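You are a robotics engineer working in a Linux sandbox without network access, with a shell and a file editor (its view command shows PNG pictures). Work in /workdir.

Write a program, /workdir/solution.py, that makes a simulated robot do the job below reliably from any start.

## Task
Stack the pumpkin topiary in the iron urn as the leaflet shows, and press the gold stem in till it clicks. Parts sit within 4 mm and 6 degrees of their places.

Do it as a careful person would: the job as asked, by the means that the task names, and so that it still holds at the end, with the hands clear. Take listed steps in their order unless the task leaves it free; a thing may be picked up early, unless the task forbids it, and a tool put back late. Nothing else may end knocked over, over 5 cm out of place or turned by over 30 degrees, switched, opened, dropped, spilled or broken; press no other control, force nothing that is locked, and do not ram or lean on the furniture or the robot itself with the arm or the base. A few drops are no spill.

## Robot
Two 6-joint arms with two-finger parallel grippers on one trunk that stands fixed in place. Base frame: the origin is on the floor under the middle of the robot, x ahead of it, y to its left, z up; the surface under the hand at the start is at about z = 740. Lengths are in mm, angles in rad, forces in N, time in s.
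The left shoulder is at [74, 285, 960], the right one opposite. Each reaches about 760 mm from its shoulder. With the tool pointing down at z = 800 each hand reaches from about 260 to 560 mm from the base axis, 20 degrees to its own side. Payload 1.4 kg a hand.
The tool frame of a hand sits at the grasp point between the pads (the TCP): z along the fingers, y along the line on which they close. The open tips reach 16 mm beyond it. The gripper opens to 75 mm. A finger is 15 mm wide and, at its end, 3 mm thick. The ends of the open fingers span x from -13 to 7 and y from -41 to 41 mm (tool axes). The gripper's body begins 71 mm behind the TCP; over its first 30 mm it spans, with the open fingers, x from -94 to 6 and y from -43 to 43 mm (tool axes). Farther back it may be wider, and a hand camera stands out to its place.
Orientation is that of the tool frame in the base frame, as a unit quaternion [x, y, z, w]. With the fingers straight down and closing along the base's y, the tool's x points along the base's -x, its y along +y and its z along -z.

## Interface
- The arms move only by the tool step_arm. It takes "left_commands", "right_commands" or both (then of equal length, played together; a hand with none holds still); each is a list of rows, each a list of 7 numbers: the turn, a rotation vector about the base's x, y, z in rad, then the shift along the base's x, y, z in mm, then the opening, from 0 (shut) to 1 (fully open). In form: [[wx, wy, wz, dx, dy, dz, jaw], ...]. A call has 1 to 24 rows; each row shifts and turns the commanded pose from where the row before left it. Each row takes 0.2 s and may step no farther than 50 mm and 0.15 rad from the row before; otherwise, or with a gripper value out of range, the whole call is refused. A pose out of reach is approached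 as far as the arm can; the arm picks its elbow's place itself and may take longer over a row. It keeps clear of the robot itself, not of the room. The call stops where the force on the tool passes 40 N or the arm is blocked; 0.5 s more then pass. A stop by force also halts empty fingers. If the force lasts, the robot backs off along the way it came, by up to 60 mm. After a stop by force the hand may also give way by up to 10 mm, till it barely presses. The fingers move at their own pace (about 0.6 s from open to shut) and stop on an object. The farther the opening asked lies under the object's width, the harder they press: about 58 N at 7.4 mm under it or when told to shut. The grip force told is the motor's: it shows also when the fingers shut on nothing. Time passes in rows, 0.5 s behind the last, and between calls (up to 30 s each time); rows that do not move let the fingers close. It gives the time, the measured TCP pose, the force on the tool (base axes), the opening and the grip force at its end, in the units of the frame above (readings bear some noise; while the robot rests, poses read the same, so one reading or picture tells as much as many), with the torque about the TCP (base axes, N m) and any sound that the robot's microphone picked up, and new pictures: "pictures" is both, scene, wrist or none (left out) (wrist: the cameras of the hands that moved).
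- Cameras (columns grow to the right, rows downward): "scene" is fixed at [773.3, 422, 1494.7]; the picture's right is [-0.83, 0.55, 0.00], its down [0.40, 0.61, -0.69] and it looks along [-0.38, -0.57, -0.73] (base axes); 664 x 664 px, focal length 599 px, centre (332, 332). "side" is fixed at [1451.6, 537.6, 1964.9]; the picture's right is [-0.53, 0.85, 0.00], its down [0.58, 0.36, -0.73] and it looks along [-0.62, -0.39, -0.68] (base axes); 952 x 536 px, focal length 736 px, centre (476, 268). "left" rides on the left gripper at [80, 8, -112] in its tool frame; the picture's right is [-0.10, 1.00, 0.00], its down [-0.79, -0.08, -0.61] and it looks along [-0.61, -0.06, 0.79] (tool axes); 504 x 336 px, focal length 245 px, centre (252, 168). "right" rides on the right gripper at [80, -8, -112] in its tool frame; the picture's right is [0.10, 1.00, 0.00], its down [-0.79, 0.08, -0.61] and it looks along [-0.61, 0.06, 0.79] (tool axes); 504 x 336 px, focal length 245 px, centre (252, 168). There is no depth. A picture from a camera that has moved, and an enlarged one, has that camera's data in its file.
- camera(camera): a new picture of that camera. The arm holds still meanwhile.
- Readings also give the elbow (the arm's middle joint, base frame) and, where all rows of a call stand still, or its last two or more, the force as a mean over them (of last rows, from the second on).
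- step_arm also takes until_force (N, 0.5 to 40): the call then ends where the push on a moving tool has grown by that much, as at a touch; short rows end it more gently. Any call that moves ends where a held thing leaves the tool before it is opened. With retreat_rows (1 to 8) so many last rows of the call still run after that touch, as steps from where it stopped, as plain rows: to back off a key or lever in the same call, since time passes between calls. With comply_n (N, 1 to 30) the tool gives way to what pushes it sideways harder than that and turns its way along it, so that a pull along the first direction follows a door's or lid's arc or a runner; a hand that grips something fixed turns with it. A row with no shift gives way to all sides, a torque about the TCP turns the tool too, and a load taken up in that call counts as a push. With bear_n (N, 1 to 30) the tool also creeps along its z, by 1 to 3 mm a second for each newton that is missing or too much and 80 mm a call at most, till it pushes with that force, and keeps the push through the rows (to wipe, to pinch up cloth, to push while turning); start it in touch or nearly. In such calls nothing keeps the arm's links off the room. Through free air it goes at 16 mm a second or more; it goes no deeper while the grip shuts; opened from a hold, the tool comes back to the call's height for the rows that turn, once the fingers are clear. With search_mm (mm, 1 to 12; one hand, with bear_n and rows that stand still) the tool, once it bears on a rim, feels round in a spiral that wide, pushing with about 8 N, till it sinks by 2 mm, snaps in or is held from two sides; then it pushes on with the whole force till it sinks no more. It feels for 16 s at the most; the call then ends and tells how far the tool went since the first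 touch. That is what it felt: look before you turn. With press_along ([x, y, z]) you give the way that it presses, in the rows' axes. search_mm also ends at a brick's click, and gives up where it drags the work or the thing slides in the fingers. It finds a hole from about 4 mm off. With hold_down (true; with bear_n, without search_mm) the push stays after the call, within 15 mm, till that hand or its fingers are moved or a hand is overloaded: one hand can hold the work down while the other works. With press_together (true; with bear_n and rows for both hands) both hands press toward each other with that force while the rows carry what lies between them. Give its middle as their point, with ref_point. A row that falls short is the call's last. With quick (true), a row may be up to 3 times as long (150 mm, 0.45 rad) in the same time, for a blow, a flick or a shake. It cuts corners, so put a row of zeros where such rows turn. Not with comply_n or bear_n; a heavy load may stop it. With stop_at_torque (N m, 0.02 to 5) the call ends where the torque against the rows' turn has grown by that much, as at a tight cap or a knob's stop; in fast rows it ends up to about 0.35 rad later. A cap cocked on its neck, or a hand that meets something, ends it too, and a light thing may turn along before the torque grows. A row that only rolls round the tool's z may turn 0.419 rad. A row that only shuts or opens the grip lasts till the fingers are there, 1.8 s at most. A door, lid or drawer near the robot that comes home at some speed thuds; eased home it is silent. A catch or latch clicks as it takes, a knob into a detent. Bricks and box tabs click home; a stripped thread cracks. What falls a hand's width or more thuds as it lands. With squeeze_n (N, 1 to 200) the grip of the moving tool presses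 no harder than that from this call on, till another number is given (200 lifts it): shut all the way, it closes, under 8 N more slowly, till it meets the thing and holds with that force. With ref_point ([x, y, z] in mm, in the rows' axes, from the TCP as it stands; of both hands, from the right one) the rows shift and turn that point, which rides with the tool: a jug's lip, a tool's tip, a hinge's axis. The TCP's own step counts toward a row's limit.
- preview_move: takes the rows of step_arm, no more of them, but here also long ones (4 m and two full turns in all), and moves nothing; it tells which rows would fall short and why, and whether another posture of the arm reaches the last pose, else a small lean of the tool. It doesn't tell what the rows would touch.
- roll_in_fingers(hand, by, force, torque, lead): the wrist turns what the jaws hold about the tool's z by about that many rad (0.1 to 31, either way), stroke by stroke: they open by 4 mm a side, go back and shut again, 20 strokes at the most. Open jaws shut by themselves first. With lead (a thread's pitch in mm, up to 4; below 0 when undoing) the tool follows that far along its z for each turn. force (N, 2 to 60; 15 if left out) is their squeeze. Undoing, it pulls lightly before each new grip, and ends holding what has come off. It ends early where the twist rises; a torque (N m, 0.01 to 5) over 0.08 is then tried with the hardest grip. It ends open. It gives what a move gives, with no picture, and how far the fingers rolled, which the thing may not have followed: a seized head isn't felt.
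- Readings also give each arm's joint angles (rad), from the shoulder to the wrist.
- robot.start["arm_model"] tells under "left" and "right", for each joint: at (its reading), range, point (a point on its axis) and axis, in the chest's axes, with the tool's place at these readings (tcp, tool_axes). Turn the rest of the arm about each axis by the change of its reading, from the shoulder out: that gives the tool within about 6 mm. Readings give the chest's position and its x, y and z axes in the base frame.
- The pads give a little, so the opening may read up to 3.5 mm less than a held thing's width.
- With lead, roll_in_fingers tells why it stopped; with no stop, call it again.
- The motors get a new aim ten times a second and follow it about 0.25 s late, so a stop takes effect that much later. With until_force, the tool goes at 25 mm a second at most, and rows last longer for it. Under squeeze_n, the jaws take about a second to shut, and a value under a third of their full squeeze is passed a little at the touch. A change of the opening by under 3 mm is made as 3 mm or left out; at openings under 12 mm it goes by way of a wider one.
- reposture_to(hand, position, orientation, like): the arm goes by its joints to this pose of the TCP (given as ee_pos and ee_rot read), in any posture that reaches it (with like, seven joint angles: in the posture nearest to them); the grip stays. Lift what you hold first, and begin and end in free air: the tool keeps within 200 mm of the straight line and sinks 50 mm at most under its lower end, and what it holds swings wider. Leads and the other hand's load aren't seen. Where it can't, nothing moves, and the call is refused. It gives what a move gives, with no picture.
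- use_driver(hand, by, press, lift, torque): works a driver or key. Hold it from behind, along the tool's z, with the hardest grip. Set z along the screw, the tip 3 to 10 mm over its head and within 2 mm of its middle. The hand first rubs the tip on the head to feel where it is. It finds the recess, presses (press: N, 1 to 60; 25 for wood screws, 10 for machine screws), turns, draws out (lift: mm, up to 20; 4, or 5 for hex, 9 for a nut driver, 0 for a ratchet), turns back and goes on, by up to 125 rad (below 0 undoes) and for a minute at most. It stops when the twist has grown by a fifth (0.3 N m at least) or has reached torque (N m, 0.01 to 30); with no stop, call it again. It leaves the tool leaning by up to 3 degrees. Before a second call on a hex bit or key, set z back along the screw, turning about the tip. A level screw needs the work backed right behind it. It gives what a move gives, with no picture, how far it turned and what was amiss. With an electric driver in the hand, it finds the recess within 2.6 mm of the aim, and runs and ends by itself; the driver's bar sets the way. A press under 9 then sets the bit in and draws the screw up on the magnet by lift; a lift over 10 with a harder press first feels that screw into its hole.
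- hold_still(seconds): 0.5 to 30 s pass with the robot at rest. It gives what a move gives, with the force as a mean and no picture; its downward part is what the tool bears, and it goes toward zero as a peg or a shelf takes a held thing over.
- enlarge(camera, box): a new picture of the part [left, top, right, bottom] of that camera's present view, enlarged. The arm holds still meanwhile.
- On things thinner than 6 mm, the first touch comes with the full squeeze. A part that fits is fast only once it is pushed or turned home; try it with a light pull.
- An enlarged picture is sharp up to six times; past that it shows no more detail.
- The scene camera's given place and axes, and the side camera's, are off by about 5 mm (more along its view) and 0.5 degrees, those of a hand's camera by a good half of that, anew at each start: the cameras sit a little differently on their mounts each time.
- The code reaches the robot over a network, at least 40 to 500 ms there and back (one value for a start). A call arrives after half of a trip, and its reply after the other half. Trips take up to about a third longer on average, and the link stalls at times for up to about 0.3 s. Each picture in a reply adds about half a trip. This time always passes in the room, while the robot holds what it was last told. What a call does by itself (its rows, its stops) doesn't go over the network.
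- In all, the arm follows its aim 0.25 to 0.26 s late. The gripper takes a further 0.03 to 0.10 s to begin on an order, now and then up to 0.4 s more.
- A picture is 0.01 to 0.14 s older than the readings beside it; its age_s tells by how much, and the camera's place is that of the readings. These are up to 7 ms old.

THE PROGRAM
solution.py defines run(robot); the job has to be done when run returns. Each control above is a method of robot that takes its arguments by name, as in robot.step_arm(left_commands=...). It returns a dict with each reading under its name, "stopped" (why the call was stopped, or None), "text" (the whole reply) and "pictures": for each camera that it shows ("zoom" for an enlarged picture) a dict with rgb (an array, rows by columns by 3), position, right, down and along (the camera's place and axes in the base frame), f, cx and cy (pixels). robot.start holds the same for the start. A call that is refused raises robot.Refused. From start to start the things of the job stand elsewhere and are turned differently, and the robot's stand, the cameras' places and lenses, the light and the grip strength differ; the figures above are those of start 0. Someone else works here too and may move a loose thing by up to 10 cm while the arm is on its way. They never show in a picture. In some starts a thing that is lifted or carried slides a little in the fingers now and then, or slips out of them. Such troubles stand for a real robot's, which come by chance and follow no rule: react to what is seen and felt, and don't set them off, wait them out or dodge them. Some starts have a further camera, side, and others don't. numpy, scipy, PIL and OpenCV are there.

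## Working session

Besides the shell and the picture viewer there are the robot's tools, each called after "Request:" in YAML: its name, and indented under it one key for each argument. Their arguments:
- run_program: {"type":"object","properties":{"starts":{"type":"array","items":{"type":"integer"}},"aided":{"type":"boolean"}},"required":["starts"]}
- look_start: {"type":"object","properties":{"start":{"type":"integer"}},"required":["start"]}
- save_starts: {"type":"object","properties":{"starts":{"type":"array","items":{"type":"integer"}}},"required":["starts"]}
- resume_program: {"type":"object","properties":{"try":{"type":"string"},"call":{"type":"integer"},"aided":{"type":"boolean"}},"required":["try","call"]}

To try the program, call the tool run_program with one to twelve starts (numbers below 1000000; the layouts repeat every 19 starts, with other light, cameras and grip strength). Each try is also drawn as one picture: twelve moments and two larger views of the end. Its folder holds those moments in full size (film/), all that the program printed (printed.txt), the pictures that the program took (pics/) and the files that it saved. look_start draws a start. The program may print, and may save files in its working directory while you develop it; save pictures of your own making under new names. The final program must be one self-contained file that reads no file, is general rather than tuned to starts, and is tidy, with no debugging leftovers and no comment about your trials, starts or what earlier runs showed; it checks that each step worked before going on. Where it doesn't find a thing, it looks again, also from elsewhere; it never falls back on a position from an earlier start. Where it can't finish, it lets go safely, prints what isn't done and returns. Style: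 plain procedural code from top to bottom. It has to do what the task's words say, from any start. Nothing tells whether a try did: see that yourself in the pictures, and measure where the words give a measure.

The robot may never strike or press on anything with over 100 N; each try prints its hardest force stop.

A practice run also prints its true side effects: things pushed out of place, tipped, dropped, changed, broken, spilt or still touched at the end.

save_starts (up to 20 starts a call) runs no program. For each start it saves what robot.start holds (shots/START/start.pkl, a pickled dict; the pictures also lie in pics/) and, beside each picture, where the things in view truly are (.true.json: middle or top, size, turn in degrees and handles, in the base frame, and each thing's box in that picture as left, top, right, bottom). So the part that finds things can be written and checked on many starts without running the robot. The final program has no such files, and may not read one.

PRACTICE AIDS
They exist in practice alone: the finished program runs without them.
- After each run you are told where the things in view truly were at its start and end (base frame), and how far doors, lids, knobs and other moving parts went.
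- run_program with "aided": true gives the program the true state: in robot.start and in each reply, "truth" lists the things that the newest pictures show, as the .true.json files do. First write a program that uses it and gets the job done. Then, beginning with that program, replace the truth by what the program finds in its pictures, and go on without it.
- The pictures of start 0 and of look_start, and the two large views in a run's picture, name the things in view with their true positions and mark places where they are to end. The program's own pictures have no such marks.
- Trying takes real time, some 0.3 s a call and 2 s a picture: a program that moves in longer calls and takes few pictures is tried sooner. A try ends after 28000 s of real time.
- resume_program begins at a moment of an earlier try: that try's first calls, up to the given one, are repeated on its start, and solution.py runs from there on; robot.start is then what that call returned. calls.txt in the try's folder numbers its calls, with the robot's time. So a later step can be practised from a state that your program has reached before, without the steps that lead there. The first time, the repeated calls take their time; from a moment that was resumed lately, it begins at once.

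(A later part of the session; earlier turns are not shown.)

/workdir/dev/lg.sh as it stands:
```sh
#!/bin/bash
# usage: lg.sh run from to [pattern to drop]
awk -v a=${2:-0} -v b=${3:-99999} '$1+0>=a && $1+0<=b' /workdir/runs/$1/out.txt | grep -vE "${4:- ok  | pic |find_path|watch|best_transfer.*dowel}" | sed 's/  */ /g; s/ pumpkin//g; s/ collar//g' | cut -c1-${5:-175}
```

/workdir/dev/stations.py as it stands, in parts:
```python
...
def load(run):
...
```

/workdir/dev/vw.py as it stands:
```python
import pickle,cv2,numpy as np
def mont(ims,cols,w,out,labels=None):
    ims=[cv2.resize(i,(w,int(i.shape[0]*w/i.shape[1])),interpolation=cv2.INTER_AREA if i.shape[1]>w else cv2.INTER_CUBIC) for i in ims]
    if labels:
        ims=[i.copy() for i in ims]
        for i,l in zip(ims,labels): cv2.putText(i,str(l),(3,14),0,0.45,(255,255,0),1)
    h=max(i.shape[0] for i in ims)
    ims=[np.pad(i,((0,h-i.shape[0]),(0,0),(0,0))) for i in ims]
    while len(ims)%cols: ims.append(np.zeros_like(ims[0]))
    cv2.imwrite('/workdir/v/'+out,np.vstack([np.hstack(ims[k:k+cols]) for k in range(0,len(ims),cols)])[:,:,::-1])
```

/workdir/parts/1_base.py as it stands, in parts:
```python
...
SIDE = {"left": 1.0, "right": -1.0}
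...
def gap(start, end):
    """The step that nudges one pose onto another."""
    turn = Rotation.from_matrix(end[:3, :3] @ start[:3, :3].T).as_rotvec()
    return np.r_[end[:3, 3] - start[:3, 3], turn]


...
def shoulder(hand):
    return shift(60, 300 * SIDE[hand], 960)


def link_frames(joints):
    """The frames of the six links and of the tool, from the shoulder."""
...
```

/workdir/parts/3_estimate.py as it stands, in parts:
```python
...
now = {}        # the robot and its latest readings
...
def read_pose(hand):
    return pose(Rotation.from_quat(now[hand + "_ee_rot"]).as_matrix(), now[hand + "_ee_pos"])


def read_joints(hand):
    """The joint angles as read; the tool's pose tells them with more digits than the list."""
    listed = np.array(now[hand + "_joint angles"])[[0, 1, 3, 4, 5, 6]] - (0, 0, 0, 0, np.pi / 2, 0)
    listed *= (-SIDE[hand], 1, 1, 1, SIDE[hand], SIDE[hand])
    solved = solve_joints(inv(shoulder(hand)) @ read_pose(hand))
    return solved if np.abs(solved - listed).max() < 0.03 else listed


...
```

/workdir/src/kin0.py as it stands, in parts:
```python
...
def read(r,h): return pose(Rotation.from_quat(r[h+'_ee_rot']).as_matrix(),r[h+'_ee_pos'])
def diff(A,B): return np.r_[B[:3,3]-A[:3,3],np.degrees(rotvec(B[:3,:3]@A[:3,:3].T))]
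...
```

```bash
cd /workdir; cat > dev/fr3.py <<'E'
exec(open('/workdir/dev/lib.py').read())
S=pickle.load(open('runs/010_start2/states.pkl','rb'))
np.set_printoptions(precision=3,suppress=True,linewidth=220,floatmode='fixed',sign=' ')
for hand in SIDE:
    D=[];G=[];last=None
    for s in S:
        now.update(s['now'])
        if now[hand+'_ee_pos']==last: continue
        last=now[hand+'_ee_pos']
        listed = np.array(now[hand + "_joint angles"])[[0, 1, 3, 4, 5, 6]] - (0, 0, 0, 0, np.pi / 2, 0)
        listed *= (-SIDE[hand], 1, 1, 1, SIDE[hand], SIDE[hand])
        D.append(np.degrees(read_joints(hand)-listed));G.append(gap(shoulder(hand)@link_frames(listed)[6],read_pose(hand))*[1,1,1,57.3,57.3,57.3])
    D=np.array(D);G=np.array(G);print(hand,len(D),'joint',D.mean(0),D.std(0),'\n cart',G.mean(0),G.std(0), 'succ',np.diff(G,axis=0).std(0)/1.41)
print({k:v for k,v in S[30]['now'].items() if k not in('truth',)})
E
python dev/fr3.py; cat runs/010_start2/pics/*47*.json | head -c 700
```

```text
left 78 joint [ 0.005 -0.004 -0.004 -0.004 -0.016  0.004] [ 0.050  0.065  0.086  0.085  0.073  0.070] 
 cart [ 0.012 -0.040  0.047 -0.011 -0.010 -0.005] [ 0.192  0.228  0.276  0.061  0.071  0.055] succ [ 0.205  0.241  0.259  0.057  0.063  0.056]
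right 83 joint [ 0.003  0.015 -0.022  0.030  0.001 -0.009] [ 0.065  0.065  0.103  0.107  0.107  0.058] 
 cart [-0.019  0.002 -0.015 -0.003  0.023  0.001] [ 0.226  0.245  0.372  0.059  0.063  0.074] succ [ 0.209  0.267  0.340  0.051  0.058  0.073]
{'stopped': None, 'time': 96.7, 'left_ee_pos': [423.8, 257.4, 780.4], 'left_ee_rot': [-0.01, 0.969, 0.014, 0.248], 'left_ft_force': [0.1, -0.5, 0.5], 'left_ft_torque': [-0.01, 0.06, -0.02], 'left_opening': 54.1, 'left_grip_force': 0.0, 'left_joint angles': [0.145, 0.408, 0.0, 2.253, -0.012, 1.67, 0.14], 'left_elbow': [182.8, 281.9, 1201.9], 'right_ee_pos': [275.8, -127.0, 999.9], 'right_ee_rot': [-0.562, 0.686, 0.127, 0.444], 'right_ft_force': [-0.1, -0.4, 0.8], 'right_ft_torque': [-0.02, 0.0, -0.03], 'right_opening': 27.9, 'right_grip_force': 0.1, 'right_joint angles': [0.581, -0.686, 0.0, 2.463, 0.438, 1.26, -0.634], 'right_elbow': [-63.0, -381.1, 1163.9], 'chest position': [0.2, -0.1, 960.0], 'chest axes': [[1.0, 0.0, 0.0], [0.0, 1.0, 0.0], [0.0, 0.0, 1.0]], 'arm_model': {'left': {'at': [0.51941, 0.23946, 0.0, 1.46485, 1.43484, 1.56399, 0.51697], 'range': [[-2.58309, 3.01942], [-1.53589, 2.05949], [0.0, 0.0], [0.03491, 3.05433], [-1.53589, 1.53589], [0.03491, 3.10669], [-2.05949, 2.05949]], 'point': [[60.0, 300.0, -40.9], [77.3, 290.1, 0.0], [77.3, 290.1, 0.0], [131.7, 259.0, 256.5], [349.4, 134.5, 283.3], [383.9, 114.8, 209.4], [349.5, 134.2, 174.0]], 'axis': [[0.0, 0.0, -1.0], [0.4964, 0.8681, 0.0], [0.0, 0.0, 0.0], [0.4964, 0.8681, 0.0], [0.4964, 0.8681, 0.0], [0.8681, -0.4964, 0.0023], [0.0013, 0.007, 1.0]], 'slides': [False, False, False, False, False, False, False], 'tcp': [305.4, 133.4, 43.1], 'tool_axes': [[-1.0, 0.0025, 0.0013], [0.0025, 1.0, -0.007], [-0.0013, -0.007, -1.0]]}, 'right': {'at': [-0.51801, 0.09896, 0.0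, 1.63415, 1.39958, 1.58266, -0.5154], 'range': [[-2.58309, 3.01942], [-1.53589, 2.05949], [0.0, 0.0], [0.03491, 3.05433], [-1.53589, 1.53589], [0.03491, 3.10669], [-2.05949, 2.05949]], 'point': [[60.0, -300.0, -40.9], [77.4, -309.9, 0.0], [77.4, -309.9, 0.0], [100.1, -322.8, 262.7], [318.6, -447.3, 282.3], [353.4, -467.2, 208.7], [319.2, -448.2, 173.0]], 'axis': [[0.0, 0.0, 1.0], [0.4951, 0.8688, 0.0], [0.0, 0.0, 0.0], [0.4951, 0.8688, 0.0], [0.4951, 0.8688, 0.0], [-0.8688, 0.4951, -0.0088], [0.0018, -0.0146, -0.9999]], 'slides': [False, False, False, False, False, False, False], 'tcp': [275.4, -450.0, 42.0], 'tool_axes': [[-1.0, 0.0027, -0.0019], [0.0027, 0.9999, -0.0146], [0.0018, -0.0146, -0.9999]]}}, 'left jaw': 54.0, 'right jaw': 27.8, 'clicked': False, 'failed': {('right', 'white pumpkin'): [array([[-0.855, -0.156,  0.494, -2.042],
       [-0.135,  0.988,  0.078, -0.323],
       [-0.500,  0.000, -0.866, 28.580],
       [ 0.000,  0.000,  0.000,  1.000]]), array([[-0.701,  0.588,  0.405, -1.672],
       [ 0.509,  0.809, -0.294,  1.215],
       [-0.500,  0.000, -0.866, 28.580],
       [ 0.000,  0.000,  0.000,  1.000]])], ('left', 'white pumpkin'): [array([[-0.367,  0.891,  0.267, -1.151],
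       [ 0.721,  0.454, -0.524,  2.258],
       [-0.588,  0.000, -0.809, 28.339],
       [ 0.000,  0.000,  0.000,  1.000]])], ('right', 'gold stem'): [array([[ 0.051,  0.809, -0.586,  7.879],
       [ 0.071, -0.588, -0.806, 10.845],
       [-0.996,  0.000, -0.087, 14.175],
       [ 0.000,  0.000,  0.000,  1.000]])]}, 'taken': '', '5.98 times; it has an f, cx and cy of its own': '', '5.15 times; it has an f, cx and cy of its own': '', '4.28 times; it has an f, cx and cy of its own': '', "left joints allow a turn about the tool's z of": [2.269, -1.92], "right joints allow a turn about the tool's z of": [2.967, -1.396], 'left_mean force': [-0.15, -0.33, -0.08], 'right_mean force': [0.4, 0.54, 0.55], '1.00 times; it has an f, cx and cy of its own': '', '3.00 times; it has an f, cx and cy of its own': '', '1.15 times; it has an f, cx and cy of its own': '', '2.47 times; it has an f, cx and cy of its own': '', '5.63 times; it has an f, cx and cy of its own': '', '1.17 times; it has an f, cx and cy of its own': '', '2.48 times; it has an f, cx and cy of its own': '', '1.18 times; it has an f, cx and cy of its own': '', '2.57 times; it has an f, cx and cy of its own': '', '5.77 times; it has an f, cx and cy of its own': '', '6.00 times; it has an f, cx and cy of its own': '', '3.50 times; it has an f, cx and cy of its own': '', '1.72 times; it has an f, cx and cy of its own': '', '1.82 times; it has an f, cx and cy of its own': ''}
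{"position": [261.3, 405.0, 1001.2], "right": [0.9144, 0.3966, 0.0798], "down": [-0.0574, -0.0679, 0.996], "along": [0.4005, -0.9154, -0.0393], "f": 783.7, "cx": 250.4, "cy": 361.6, "age_s": 0.037}{"position": [594.0, -523.4, 1760.3], "right": [0.9713, 0.238, 0.0], "down": [0.202, -0.8244, -0.5288], "along": [-0.1258, 0.5136, -0.8488], "f": 4689.1, "cx": 501.0, "cy": 935.6, "age_s": 0.032}{"position": [356.9, 209.8, 1075.5], "right": [0.9187, 0.3877, 0.0756], "down": [0.0777, -0.3648, 0.9278], "along": [0.3873, -0.8465, -0.3653], "f": 390.6, "cx": 264.8, "cy": 267.9, "age_s": 0.019}{"position": [211.8, -241.0, 995.3], "right": [-0.7925, 0.4445, -0.4177], "down": [-0.4892, -0.0543, 0.8705], "
```

```bash
cd /workdir; dev/lg.sh 010_start2 335 417 "find_path|watch|best_transfer.*dowel| ok  (urn|red|yel|ora|dow|sec|thi|fir|bro|gre|ste|gol)" | cut -c1-150; echo; dev/lg.sh 010_start7 294 313 "find_path|watch|best_tr"| cut -c1-150 | tail -22; echo;  dev/lg.sh 010_start7 448 467 | cut -c1-150
```

```text
 338.9 - travel right [0.32 0.56 1.78 0.27 0.08 0.15] = True tcp [ 493.2 -145.5 825.8] F [-1.0, -0.4, 0.1] open 74.5 
 338.9 pic 310 right [157, 11, 353, 142]
 338.9 NO green sup 0.35 col 0.10 sur 2.0 sh 0.26 e[-0.3 5.3 0.1] t0/0
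 338.9 ok white sup 0.69 col 0.40 sur 4.2 sh 1.00 e[-0.5 2.7 -0.1] t0/0
 340.2 - reach right P[ 494.7 -146.3 824.5]/150/-151 2 = True miss [-1.1 0.1 -0.1 -0.2 0.1 0.3] 
 342.5 - reach right P[ 494.7 -146.3 793.7]/150/-151 2 = True miss [ 0. -0. 1. 0. -0. 0.1] 
 342.5 pic 314 right [151, 48, 358, 186]
 342.5 NO green sup 0.70 col 0.33 sur 3.1 sh 0.33 e[-0.3 5.3 0.1] t0/0
 342.5 NO white sup 0.66 col 0.21 sur 4.5 sh 1.00 e[-0.5 2.7 -0.1] t0/0
 345.1 - reach right P[ 494.7 -146.3 824.5]/150/-151 3 = True miss [-1.2 0.8 -0.8 0. -0. 0.1] 
 345.1 < pick = False 
 348.7 - travel right [ 0.37 -0.68 2.57 0.19 0.61 0.7 ] = True tcp [ 301.9 -130.5 1004.8] F [0.3, 0.1, 0.0] open 74.5 
 348.7 - best_transfer white (arr(10, 4, 4), arr(10,)) 14.37 = (0.04, left, P[-1.2 2.3 28.3]/144/117, None) 
 348.7 > pick left white P[-1.2 2.3 28.3]/144/117
 350.9 - set_jaw left 74.00 = None tcp [ 286.3 272. 1042. ] F [-0.3, 0.1, 0.3] open 74.5 
 358.6 - travel left [-0.81 1.2 0.64 0.65 0.02 -0.01] = True tcp [ 493.9 -142.4 828.7] F [-1.1, 1.3, 0.5] open 74.5 
 358.6 pic 321 left [136, 0, 352, 144]
 358.6 NO white sup 0.70 col 0.32 sur 0.9 sh 1.00 e[-0.6 2.7 -0.1] t0/0
 358.6 pic 322 left None
 358.6 ok white sup 0.81 col 0.46 sur 0.4 sh 1.00 e[-0.6 2.7 -0. ] t0/0
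 362.6 - reach left P[ 494.5 -143.5 824.3]/144/136 2 = True miss [-0.1 -0.3 0. -0. -0. 0.2] 
 365.8 - reach left P[ 494.5 -143.5 793.5]/144/136 2 = True miss [-0.7 0.3 0. -0.1 -0.1 -0.1] 
 365.8 pic 330 left [136, 34, 356, 181]
 365.8 NO white sup 0.67 col 0.28 sur 1.6 sh 1.00 e[-0.6 2.7 -0. ] t0/0
 368.4 - reach left P[ 494.5 -143.6 824.3]/144/137 3 = True miss [-1. 1.3 -1.6 0.2 0.1 0. ] 
 368.4 < pick = False 
 376.4 - travel left [ 0.31 -0.61 2.26 0.99 -0.91 -1.39] = True tcp [ 288.2 269.3 1029.7] F [-0.9, -2.2, -1.2] open 74.5 
 376.4 - best_transfer white (arr(10, 4, 4), arr(10,)) 14.37 = (0.11, right, P[-1.7 1.2 28.6]/150/144, None) 
 376.4 > pick right white P[-1.7 1.2 28.6]/150/144
 376.4 - set_jaw right 74.00 = None tcp [ 301.7 -130.5 1004.3] F [0.5, -0.1, 0.2] open 74.5 
 382.5 - travel right [ 0.41 0.61 1.69 0.42 -0.33 -0.62] = True tcp [ 494.9 -144. 827.1] F [2.3, -0.3, -0.4] open 74.5 
 382.5 pic 336 right [156, 5, 357, 139]
 382.5 ok white sup 0.72 col 0.46 sur 1.8 sh 1.00 e[-0.6 2.7 -0. ] t0/0
 383.6 - reach right P[ 494.4 -144.7 824.5]/150/163 2 = True miss [ 1.4 0.2 0.8 -0. -0. 0. ] 
 386.0 - reach right P[ 494.4 -144.7 793.7]/150/163 2 = True miss [ 0.7 -0.3 0.6 0.2 -0.4 -0. ] 
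 386.0 pic 340 right [152, 48, 359, 186]
 386.0 NO green sup 0.77 col 0.18 sur 2.7 sh 0.40 e[-0.4 5.2 0.1] t0/0
 386.0 NO white sup 0.73 col 0.33 sur 2.3 sh 1.00 e[-0.6 2.7 -0. ] t0/0
 388.6 - reach right P[ 494.4 -144.7 824.5]/150/163 3 = True miss [ 0.5 0. -0.6 0. 0.3 0. ] 
 388.6 < pick = False 
 393.7 - travel right [ 0.62 -1.02 2.66 0.35 0.25 0.51] = True tcp [ 250.9 -138.7 1009.5] F [-0.3, 0.1, 0.0] open 74.5 
 393.7 - best_transfer white (arr(10, 4, 4), arr(10,)) 14.39 = (0.18, right, P[-1.2 -1.7 28.6]/150/-126, None) 
 393.7 > pick right white P[-1.2 -1.7 28.6]/150/-126
 393.7 - set_jaw right 74.00 = None tcp [ 250.9 -138.7 1009.5] F [-0.3, 0.1, 0.0] open 74.5 
 398.9 - travel right [0.25 0.67 1.57 0.59 0.44 0.96] = True tcp [ 495.7 -146.6 825.8] F [0.4, 0.4, 0.8] open 74.5 
 398.9 pic 345 right [157, 7, 357, 141]
 398.9 ok white sup 0.66 col 0.50 sur 1.0 sh 1.00 e[-0.6 2.7 -0.1] t0/0
 400.1 - reach right P[ 495.8 -147.3 824.5]/150/-107 2 = True miss [ 0.4 1. 0.2 -0. 0.1 0. ] 
 404.8 - reach right P[ 495.8 -147.3 793.7]/150/-107 2 = True miss [ 0. -0.6 -0.2 -0.1 -0.1 -0. ] 
 404.8 pic 352 right [150, 45, 358, 185]
 404.8 ok white sup 0.68 col 0.36 sur 3.7 sh 1.00 e[-0.6 2.7 -0. ] t0/0
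 410.3 - reach right P[ 495.8 -147.2 768.5]/150/-107 = True miss [ 0.6 0.1 0.9 -0.3 -0.1 0.3] 
 412.3 - set_jaw right 0 = None tcp [ 494.1 -146.8 768. ] F [0.7, 0.1, 0.1] open 53.4 
 416.4 - reach right P[ 494. -146.8 824. ]/150/-107 3 = True miss [-0.4 -0.1 -1.1 -0. -0. 0. ] 
 416.4 < pick = True 
 416.4 > insert right white 178
 416.4 > line_up right white 178

 300.2 NO urn sup 0.65 col 0.32 sur 0.5 sh 0.25 e[-1.2 4.4 -0. ] t0/0
 300.2 ok red sup 0.51 col 0.64 sur 21.9 sh 0.60 e[-2.3 3.6 -0.4] t0/0
 300.2 ok orange sup 0.70 col 0.96 sur 9.4 sh 0.89 e[-2.7 4. -0.5] t0/0
 300.2 ok second dowel sup 0.96 col 0.77 sur 3.5 sh 0.51 e[-1.8 4.8 -0.3] t0/0
 304.7 - reach right P[467.2 90.9 957. ]/145/-154 1.50 = True miss [ 0.9 -0.2 0.9 0.3 -0.2 0.3] 
 304.7 pic 277 right [90, 0, 422, 221]
 304.7 ok red sup 0.63 col 0.50 sur 4.9 sh 0.16 e[-2.3 3.6 -0.4] t0/0
 304.7 ok orange sup 0.73 col 0.91 sur 6.0 sh 0.92 e[-2.7 4. -0.6] t0/0
 304.7 ok second dowel sup 0.87 col 0.62 sur 0.7 sh 0.81 e[-0.7 5.5 -0.8] t2/0
 304.7 pic 278 left [194, 51, 334, 145]
 304.7 ok urn sup 0.56 col 0.42 sur 2.1 sh 0.16 e[-1.1 4.5 -0. ] t0/0
 304.7 ok red sup 0.65 col 0.47 sur 11.3 sh 0.43 e[-2.3 3.7 -0.4] t0/0
 304.7 ok orange sup 0.73 col 0.95 sur 3.1 sh 1.00 e[-2.6 4. -0.5] t0/0
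 304.7 ok second dowel sup 0.94 col 0.66 sur 1.3 sh 0.57 e[-1.8 4.9 -0.1] t0/0
 304.7 pic 279 scene [260, 237, 370, 348]
 304.7 ok urn sup 0.64 col 0.45 sur 0.6 sh 0.27 e[-1.1 4.5 -0. ] t0/0
 304.7 ok red sup 0.52 col 0.67 sur 21.0 sh 0.60 e[-2.2 3.7 -0.4] t0/0
 304.7 ok orange sup 0.69 col 0.97 sur 5.6 sh 0.89 e[-2.5 4.1 -0.5] t0/0
 304.7 ok second dowel sup 0.93 col 0.75 sur 3.1 sh 0.51 e[-1.6 5. -0.1] t0/0
 312.0 - reach right P[467.7 90.5 948.1]/145/-149 0.70 = False miss [ 1. 0.6 4.6 0.4 -0.5 -0.1] 
 312.0 < line_up = None 
 312.0 > line_up right second dowel 145.50

 453.7 - reach right P[465.8 89.2 960.1]/144/-132 0.70 = False miss [-0.8 -0.4 3.3 0.1 -0. 0.1] 
 453.7 < line_up = None 
 453.7 > line_up right yellow 164
 455.9 - reach right P[465.8 89.2 969.1]/144/-132 1.50 = True miss [-0.9 -0. -0.8 -0.1 0.1 0.1] 
 455.9 NO yellow sup 0.61 col 0.71 sur 42.8 sh 0.44 e[-0.4 6.2 -1. ] t0/0
 459.1 - reach right P[465.7 89.1 969.1]/144/-131 1.50 = True miss [-0.1 0.2 -0.3 0. 0.1 -0.2] 
 459.1 NO yellow sup 0.60 col 0.71 sur 39.9 sh 0.44 e[-0.2 6.5 -1.2] t0/0
 466.1 - reach right P[465.7 89.2 960.1]/144/-131 0.70 = False miss [ 0.1 1. 3.6 0.3 -0.2 -0.1] 
 466.1 < line_up = None 
 466.1 > line_up right yellow 164
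```

```bash
cd /workdir; dev/lg.sh 010_start2 794 848 "find_path|watch|best_transfer.*dowel| ok  (urn|red|yel|ora|dow|sec|thi|fir|bro|ste|whi)" | cut -c1-150; cat runs/010_start*/out.txt | grep " NO " | awk '{print $3,$4}' | sort | uniq -c | sort -rn | head -20
```

```text
 794.7 - travel left [ 0.23 -1.1 2.4 0.82 -0.83 -1.38] = True tcp [ 242.8 248.9 1078.1] F [-0.8, -0.6, 0.5] open 64.9 
 794.7 - sits_well green 238 = True P[ -1.6 -1.9 237. ]/0/-109 
 794.7 < add_part = True [9.8s]
 794.7 > add_part gold stem 278
 794.7 - best_transfer gold stem (arr(2, 4, 4), [0. 0.]) 10.00 = (1.48, right, P[ 7.9 10.8 14.2]/95/54, None) 
 794.7 > pick right gold stem P[ 7.9 10.8 14.2]/95/54
 797.2 - set_jaw right 25.00 = None tcp [ 267.7 -132.5 1050.8] F [-0.1, 0.4, -0.6] open 25.2 
 802.6 - travel right [ 0.29 0.65 1.87 0.62 -0.39 1.75] = True tcp [ 461.2 -287.7 799.2] F [-0.4, -0.5, 1.0] open 25.2 
 802.6 pic 729 right [175, 84, 323, 183]
 802.6 ok gold stem sup 0.80 col 0.77 sur 13.8 sh 1.00 e[ 7.8 4.1 -1. ] t107/106
 803.8 - reach right P[ 462.7 -290. 798.3]/158/-61 2 = True miss [ 1.1 0.5 0.8 -0.2 -0.3 0.1] 
 805.9 - reach right P[ 462.7 -290. 776.3]/158/-61 2 = True miss [-0.5 0.9 -0.2 0.3 0. 0. ] 
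 805.9 pic 733 right [169, 88, 334, 198]
 805.9 ok gold stem sup 0.84 col 0.75 sur 2.2 sh 1.00 e[ 7.8 4.1 -1.1] t107/106
 811.4 - reach right P[ 462.7 -290. 758.3]/158/-61 = True miss [ 0.2 0.7 -0.6 0.1 0.2 0. ] 
 812.9 - set_jaw right 0 = None tcp [ 464. -289.6 759. ] F [-0.7, -0.2, 3.1] open 10.5 
 816.7 - reach right P[ 464. -289.6 798.9]/157/-61 3 = True miss [-0.8 -2.3 -0. -0.9 -0.3 -0.2] 
 816.7 < pick = True 
 816.7 > insert right gold stem 278
 816.7 > line_up right gold stem 278
 825.8 - travel right [ 1.07 0.2 1.97 -0.48 -0.73 -0.1 ] = True tcp [ 386.6 88.6 1059.5] F [0.4, -0.5, 1.0] open 10.5 
 827.5 - reach right P[ 384.8 89.6 1055.8]/95/-160 1.50 = True miss [-0.7 0.5 1.1 -0.2 -0.1 0.1] 
 827.5 pic 748 right [81, 0, 449, 246]
 827.5 ok green sup 0.64 col 0.79 sur 2.0 sh 0.85 e[-11.1 1.7 -1. ] t0/0
 827.5 ok gold stem sup 0.71 col 0.70 sur 12.0 sh 0.82 e[-5.8 5.3 1.2] t9/10
 827.5 pic 749 left [197, 46, 311, 122]
 827.5 ok green sup 0.68 col 0.90 sur 2.6 sh 1.00 e[-10.8 1.9 -0.9] t0/0
 827.5 NO gold stem sup 0.73 col 0.78 sur 42.6 sh 0.78 e[-5.6 5.4 1.3] t9/10
 827.5 pic 750 scene [248, 148, 359, 258]
 827.5 ok green sup 0.80 col 0.73 sur 6.1 sh 0.95 e[-11.1 2.1 -0.8] t0/0
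 827.5 NO gold stem sup 0.47 col 0.53 sur 35.6 sh 0.75 e[-5.8 5.6 1.4] t9/10
 830.0 - reach right P[ 381.6 86.5 1055.2]/89/-59 1.50 = True miss [-0.4 0.8 -0.2 0.2 -0.1 0.1] 
 830.0 pic 752 right [99, 0, 466, 245]
 830.0 ok green sup 0.77 col 0.82 sur 7.9 sh 0.74 e[-11.1 2.1 -0.9] t0/0
 830.0 ok gold stem sup 0.83 col 0.68 sur 1.5 sh 0.81 e[-6.6 5.3 2.2] t2/3
 830.0 pic 753 left [192, 44, 313, 124]
 830.0 ok green sup 0.67 col 0.89 sur 1.8 sh 1.00 e[-11.1 2.1 -0.8] t0/0
 830.0 NO gold stem sup 0.15 col 0.46 sur 13.8 sh 0.85 e[-6.6 5.2 2.3] t2/3
 830.0 pic 754 scene [248, 147, 358, 258]
 830.0 ok green sup 0.79 col 0.68 sur 3.1 sh 0.94 e[-11.1 2.1 -0.8] t0/0
 830.0 NO gold stem sup 0.34 col 0.53 sur 32.6 sh 0.81 e[-6.6 5.3 2.3] t2/3
 836.1 - reach right P[ 380. 87.5 1045.2]/88/-53 0.70 = True miss [-0.2 0. 1.5 0.3 0.2 0.2] 
 836.1 pic 761 right [118, 0, 438, 213]
 836.1 ok green sup 0.66 col 0.73 sur 1.3 sh 0.72 e[-11.1 2.1 -0.8] t0/0
 836.1 ok gold stem sup 0.83 col 0.67 sur 0.4 sh 0.71 e[-5.7 4.6 2.5] t0/3
 836.1 pic 762 left [192, 43, 306, 119]
 836.1 ok green sup 0.67 col 0.87 sur 2.1 sh 1.00 e[-11.1 2. -0.8] t0/0
 836.1 NO gold stem sup 0.19 col 0.36 sur 4.5 sh 0.86 e[-5.7 4.6 2.5] t0/3
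 836.1 pic 763 scene [248, 150, 358, 261]
 836.1 ok green sup 0.82 col 0.67 sur 2.7 sh 0.82 e[-11.1 2. -0.8] t0/0
 836.1 NO gold stem sup 0.20 col 0.31 sur 7.7 sh 0.82 e[-5.7 4.6 2.5] t0/3
 836.1 < line_up = P[ 397.9 94.8 1018. ]/0/148 [2.1s]
 842.1 - reach right P[ 379.7 87.7 1043.8]/88/-56 0.45 = True miss [ 0.1 -0.4 0.5 0.1 0.1 -0.2] 
 842.1 > lower right gold stem P[ 397.9 94.8 1018. ]/0/148 10.20
 843.1 step [ 0. -0.4 -1.9 0.2 0.1 -0.2] tcp [ 379.8 87.8 1043. ] F [-0.8, 0.1, 1.5] open 10.5
 844.1 step [-0.1 -0. -1.8 -0.3 0.1 -0.1] tcp [ 379. 87.5 1042.9] F [0.4, -1.1, 1.2] open 10.5
 845.1 step [ 0.7 0.2 -1.8 -0.4 0.2 0.1] tcp [ 379.9 87.4 1043.2] F [0.0, 0.4, 0.8] open 10.5
 846.1 step [-0.2 0.4 -1.8 -0.3 0.3 0. ] tcp [ 380.1 88.4 1042.8] F [-0.1, -0.4, 0.6] open 10.5
 847.1 step [-0.4 -0.6 -1.8 -0.3 0.1 0. ] tcp [ 380.5 88.2 1042.7] F [0.2, -0.8, 1.9] open 10.5
 847.1 < lower = [-0.67 -0.47 -8.42 -0.03 0.01 0. ] tcp [ 380.5 88.2 1042.7] F [0.2, -0.8, 1.9] open 10.5 off [ 0.8 0.5 12.6 0.4 -0.1 -0.1] 
     44 brown collar
     32 gold stem
     27 urn sup
     10 yellow collar
      8 white pumpkin
      6 dowel holder
      5 green pumpkin
      2 red collar
      2 orange pumpkin
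      1 stem rest
      1 second dowel
```

```bash
cd /workdir && ls && ls dev parts runs && cat mk.sh && wc -l parts/*
```

```text
dev
exp
mk.sh
parts
pics
runs
shots
solution.py
src
start0
v
dev:
P.json
ST.pkl
am.py
c1.py
col.pkl
f1.py
f2.py
f3.py
f4.py
fr2.py
fr3.py
fric.py
g1.py
g2.py
g3.py
g4.py
geo.py
hooks.py
lg.sh
lib.py
ls.py
ls2.py
m.py
o1.txt
o2.txt
o4.txt
o8.txt
p1.py
s1.py
s2.py
sf.py
shape.py
st_006_start4.pkl
st_006_start8.pkl
stations.py
t1.py
t2.py
t3.py
t4.py
t5.py
t6.py
vw.py

parts:
1_base.py
2_shapes.py
3_estimate.py
4_vision.py
5_find.py
6_plan.py
7_move.py
8_job.py

runs:
002_start13
005_start4
006_start4
006_start8
007_start4
008_start4
009_start0
010_start2
010_start7
011_start2
011_start7
011_start9
#!/bin/bash
cd /workdir; python - "$@" <<'P'
import glob,sys
s="\n\n".join(open(f).read().rstrip("\n")+"\n" for f in sorted(glob.glob('parts/[0-9]_*.py')))
for f in sys.argv[1:]: s+=open(f'dev/{f}.py').read()
open('solution.py','w').write(s)
P
  127 parts/1_base.py
  148 parts/2_shapes.py
  183 parts/3_estimate.py
  277 parts/4_vision.py
   88 parts/5_find.py
  334 parts/6_plan.py
  127 parts/7_move.py
  292 parts/8_job.py
 1576 total
```

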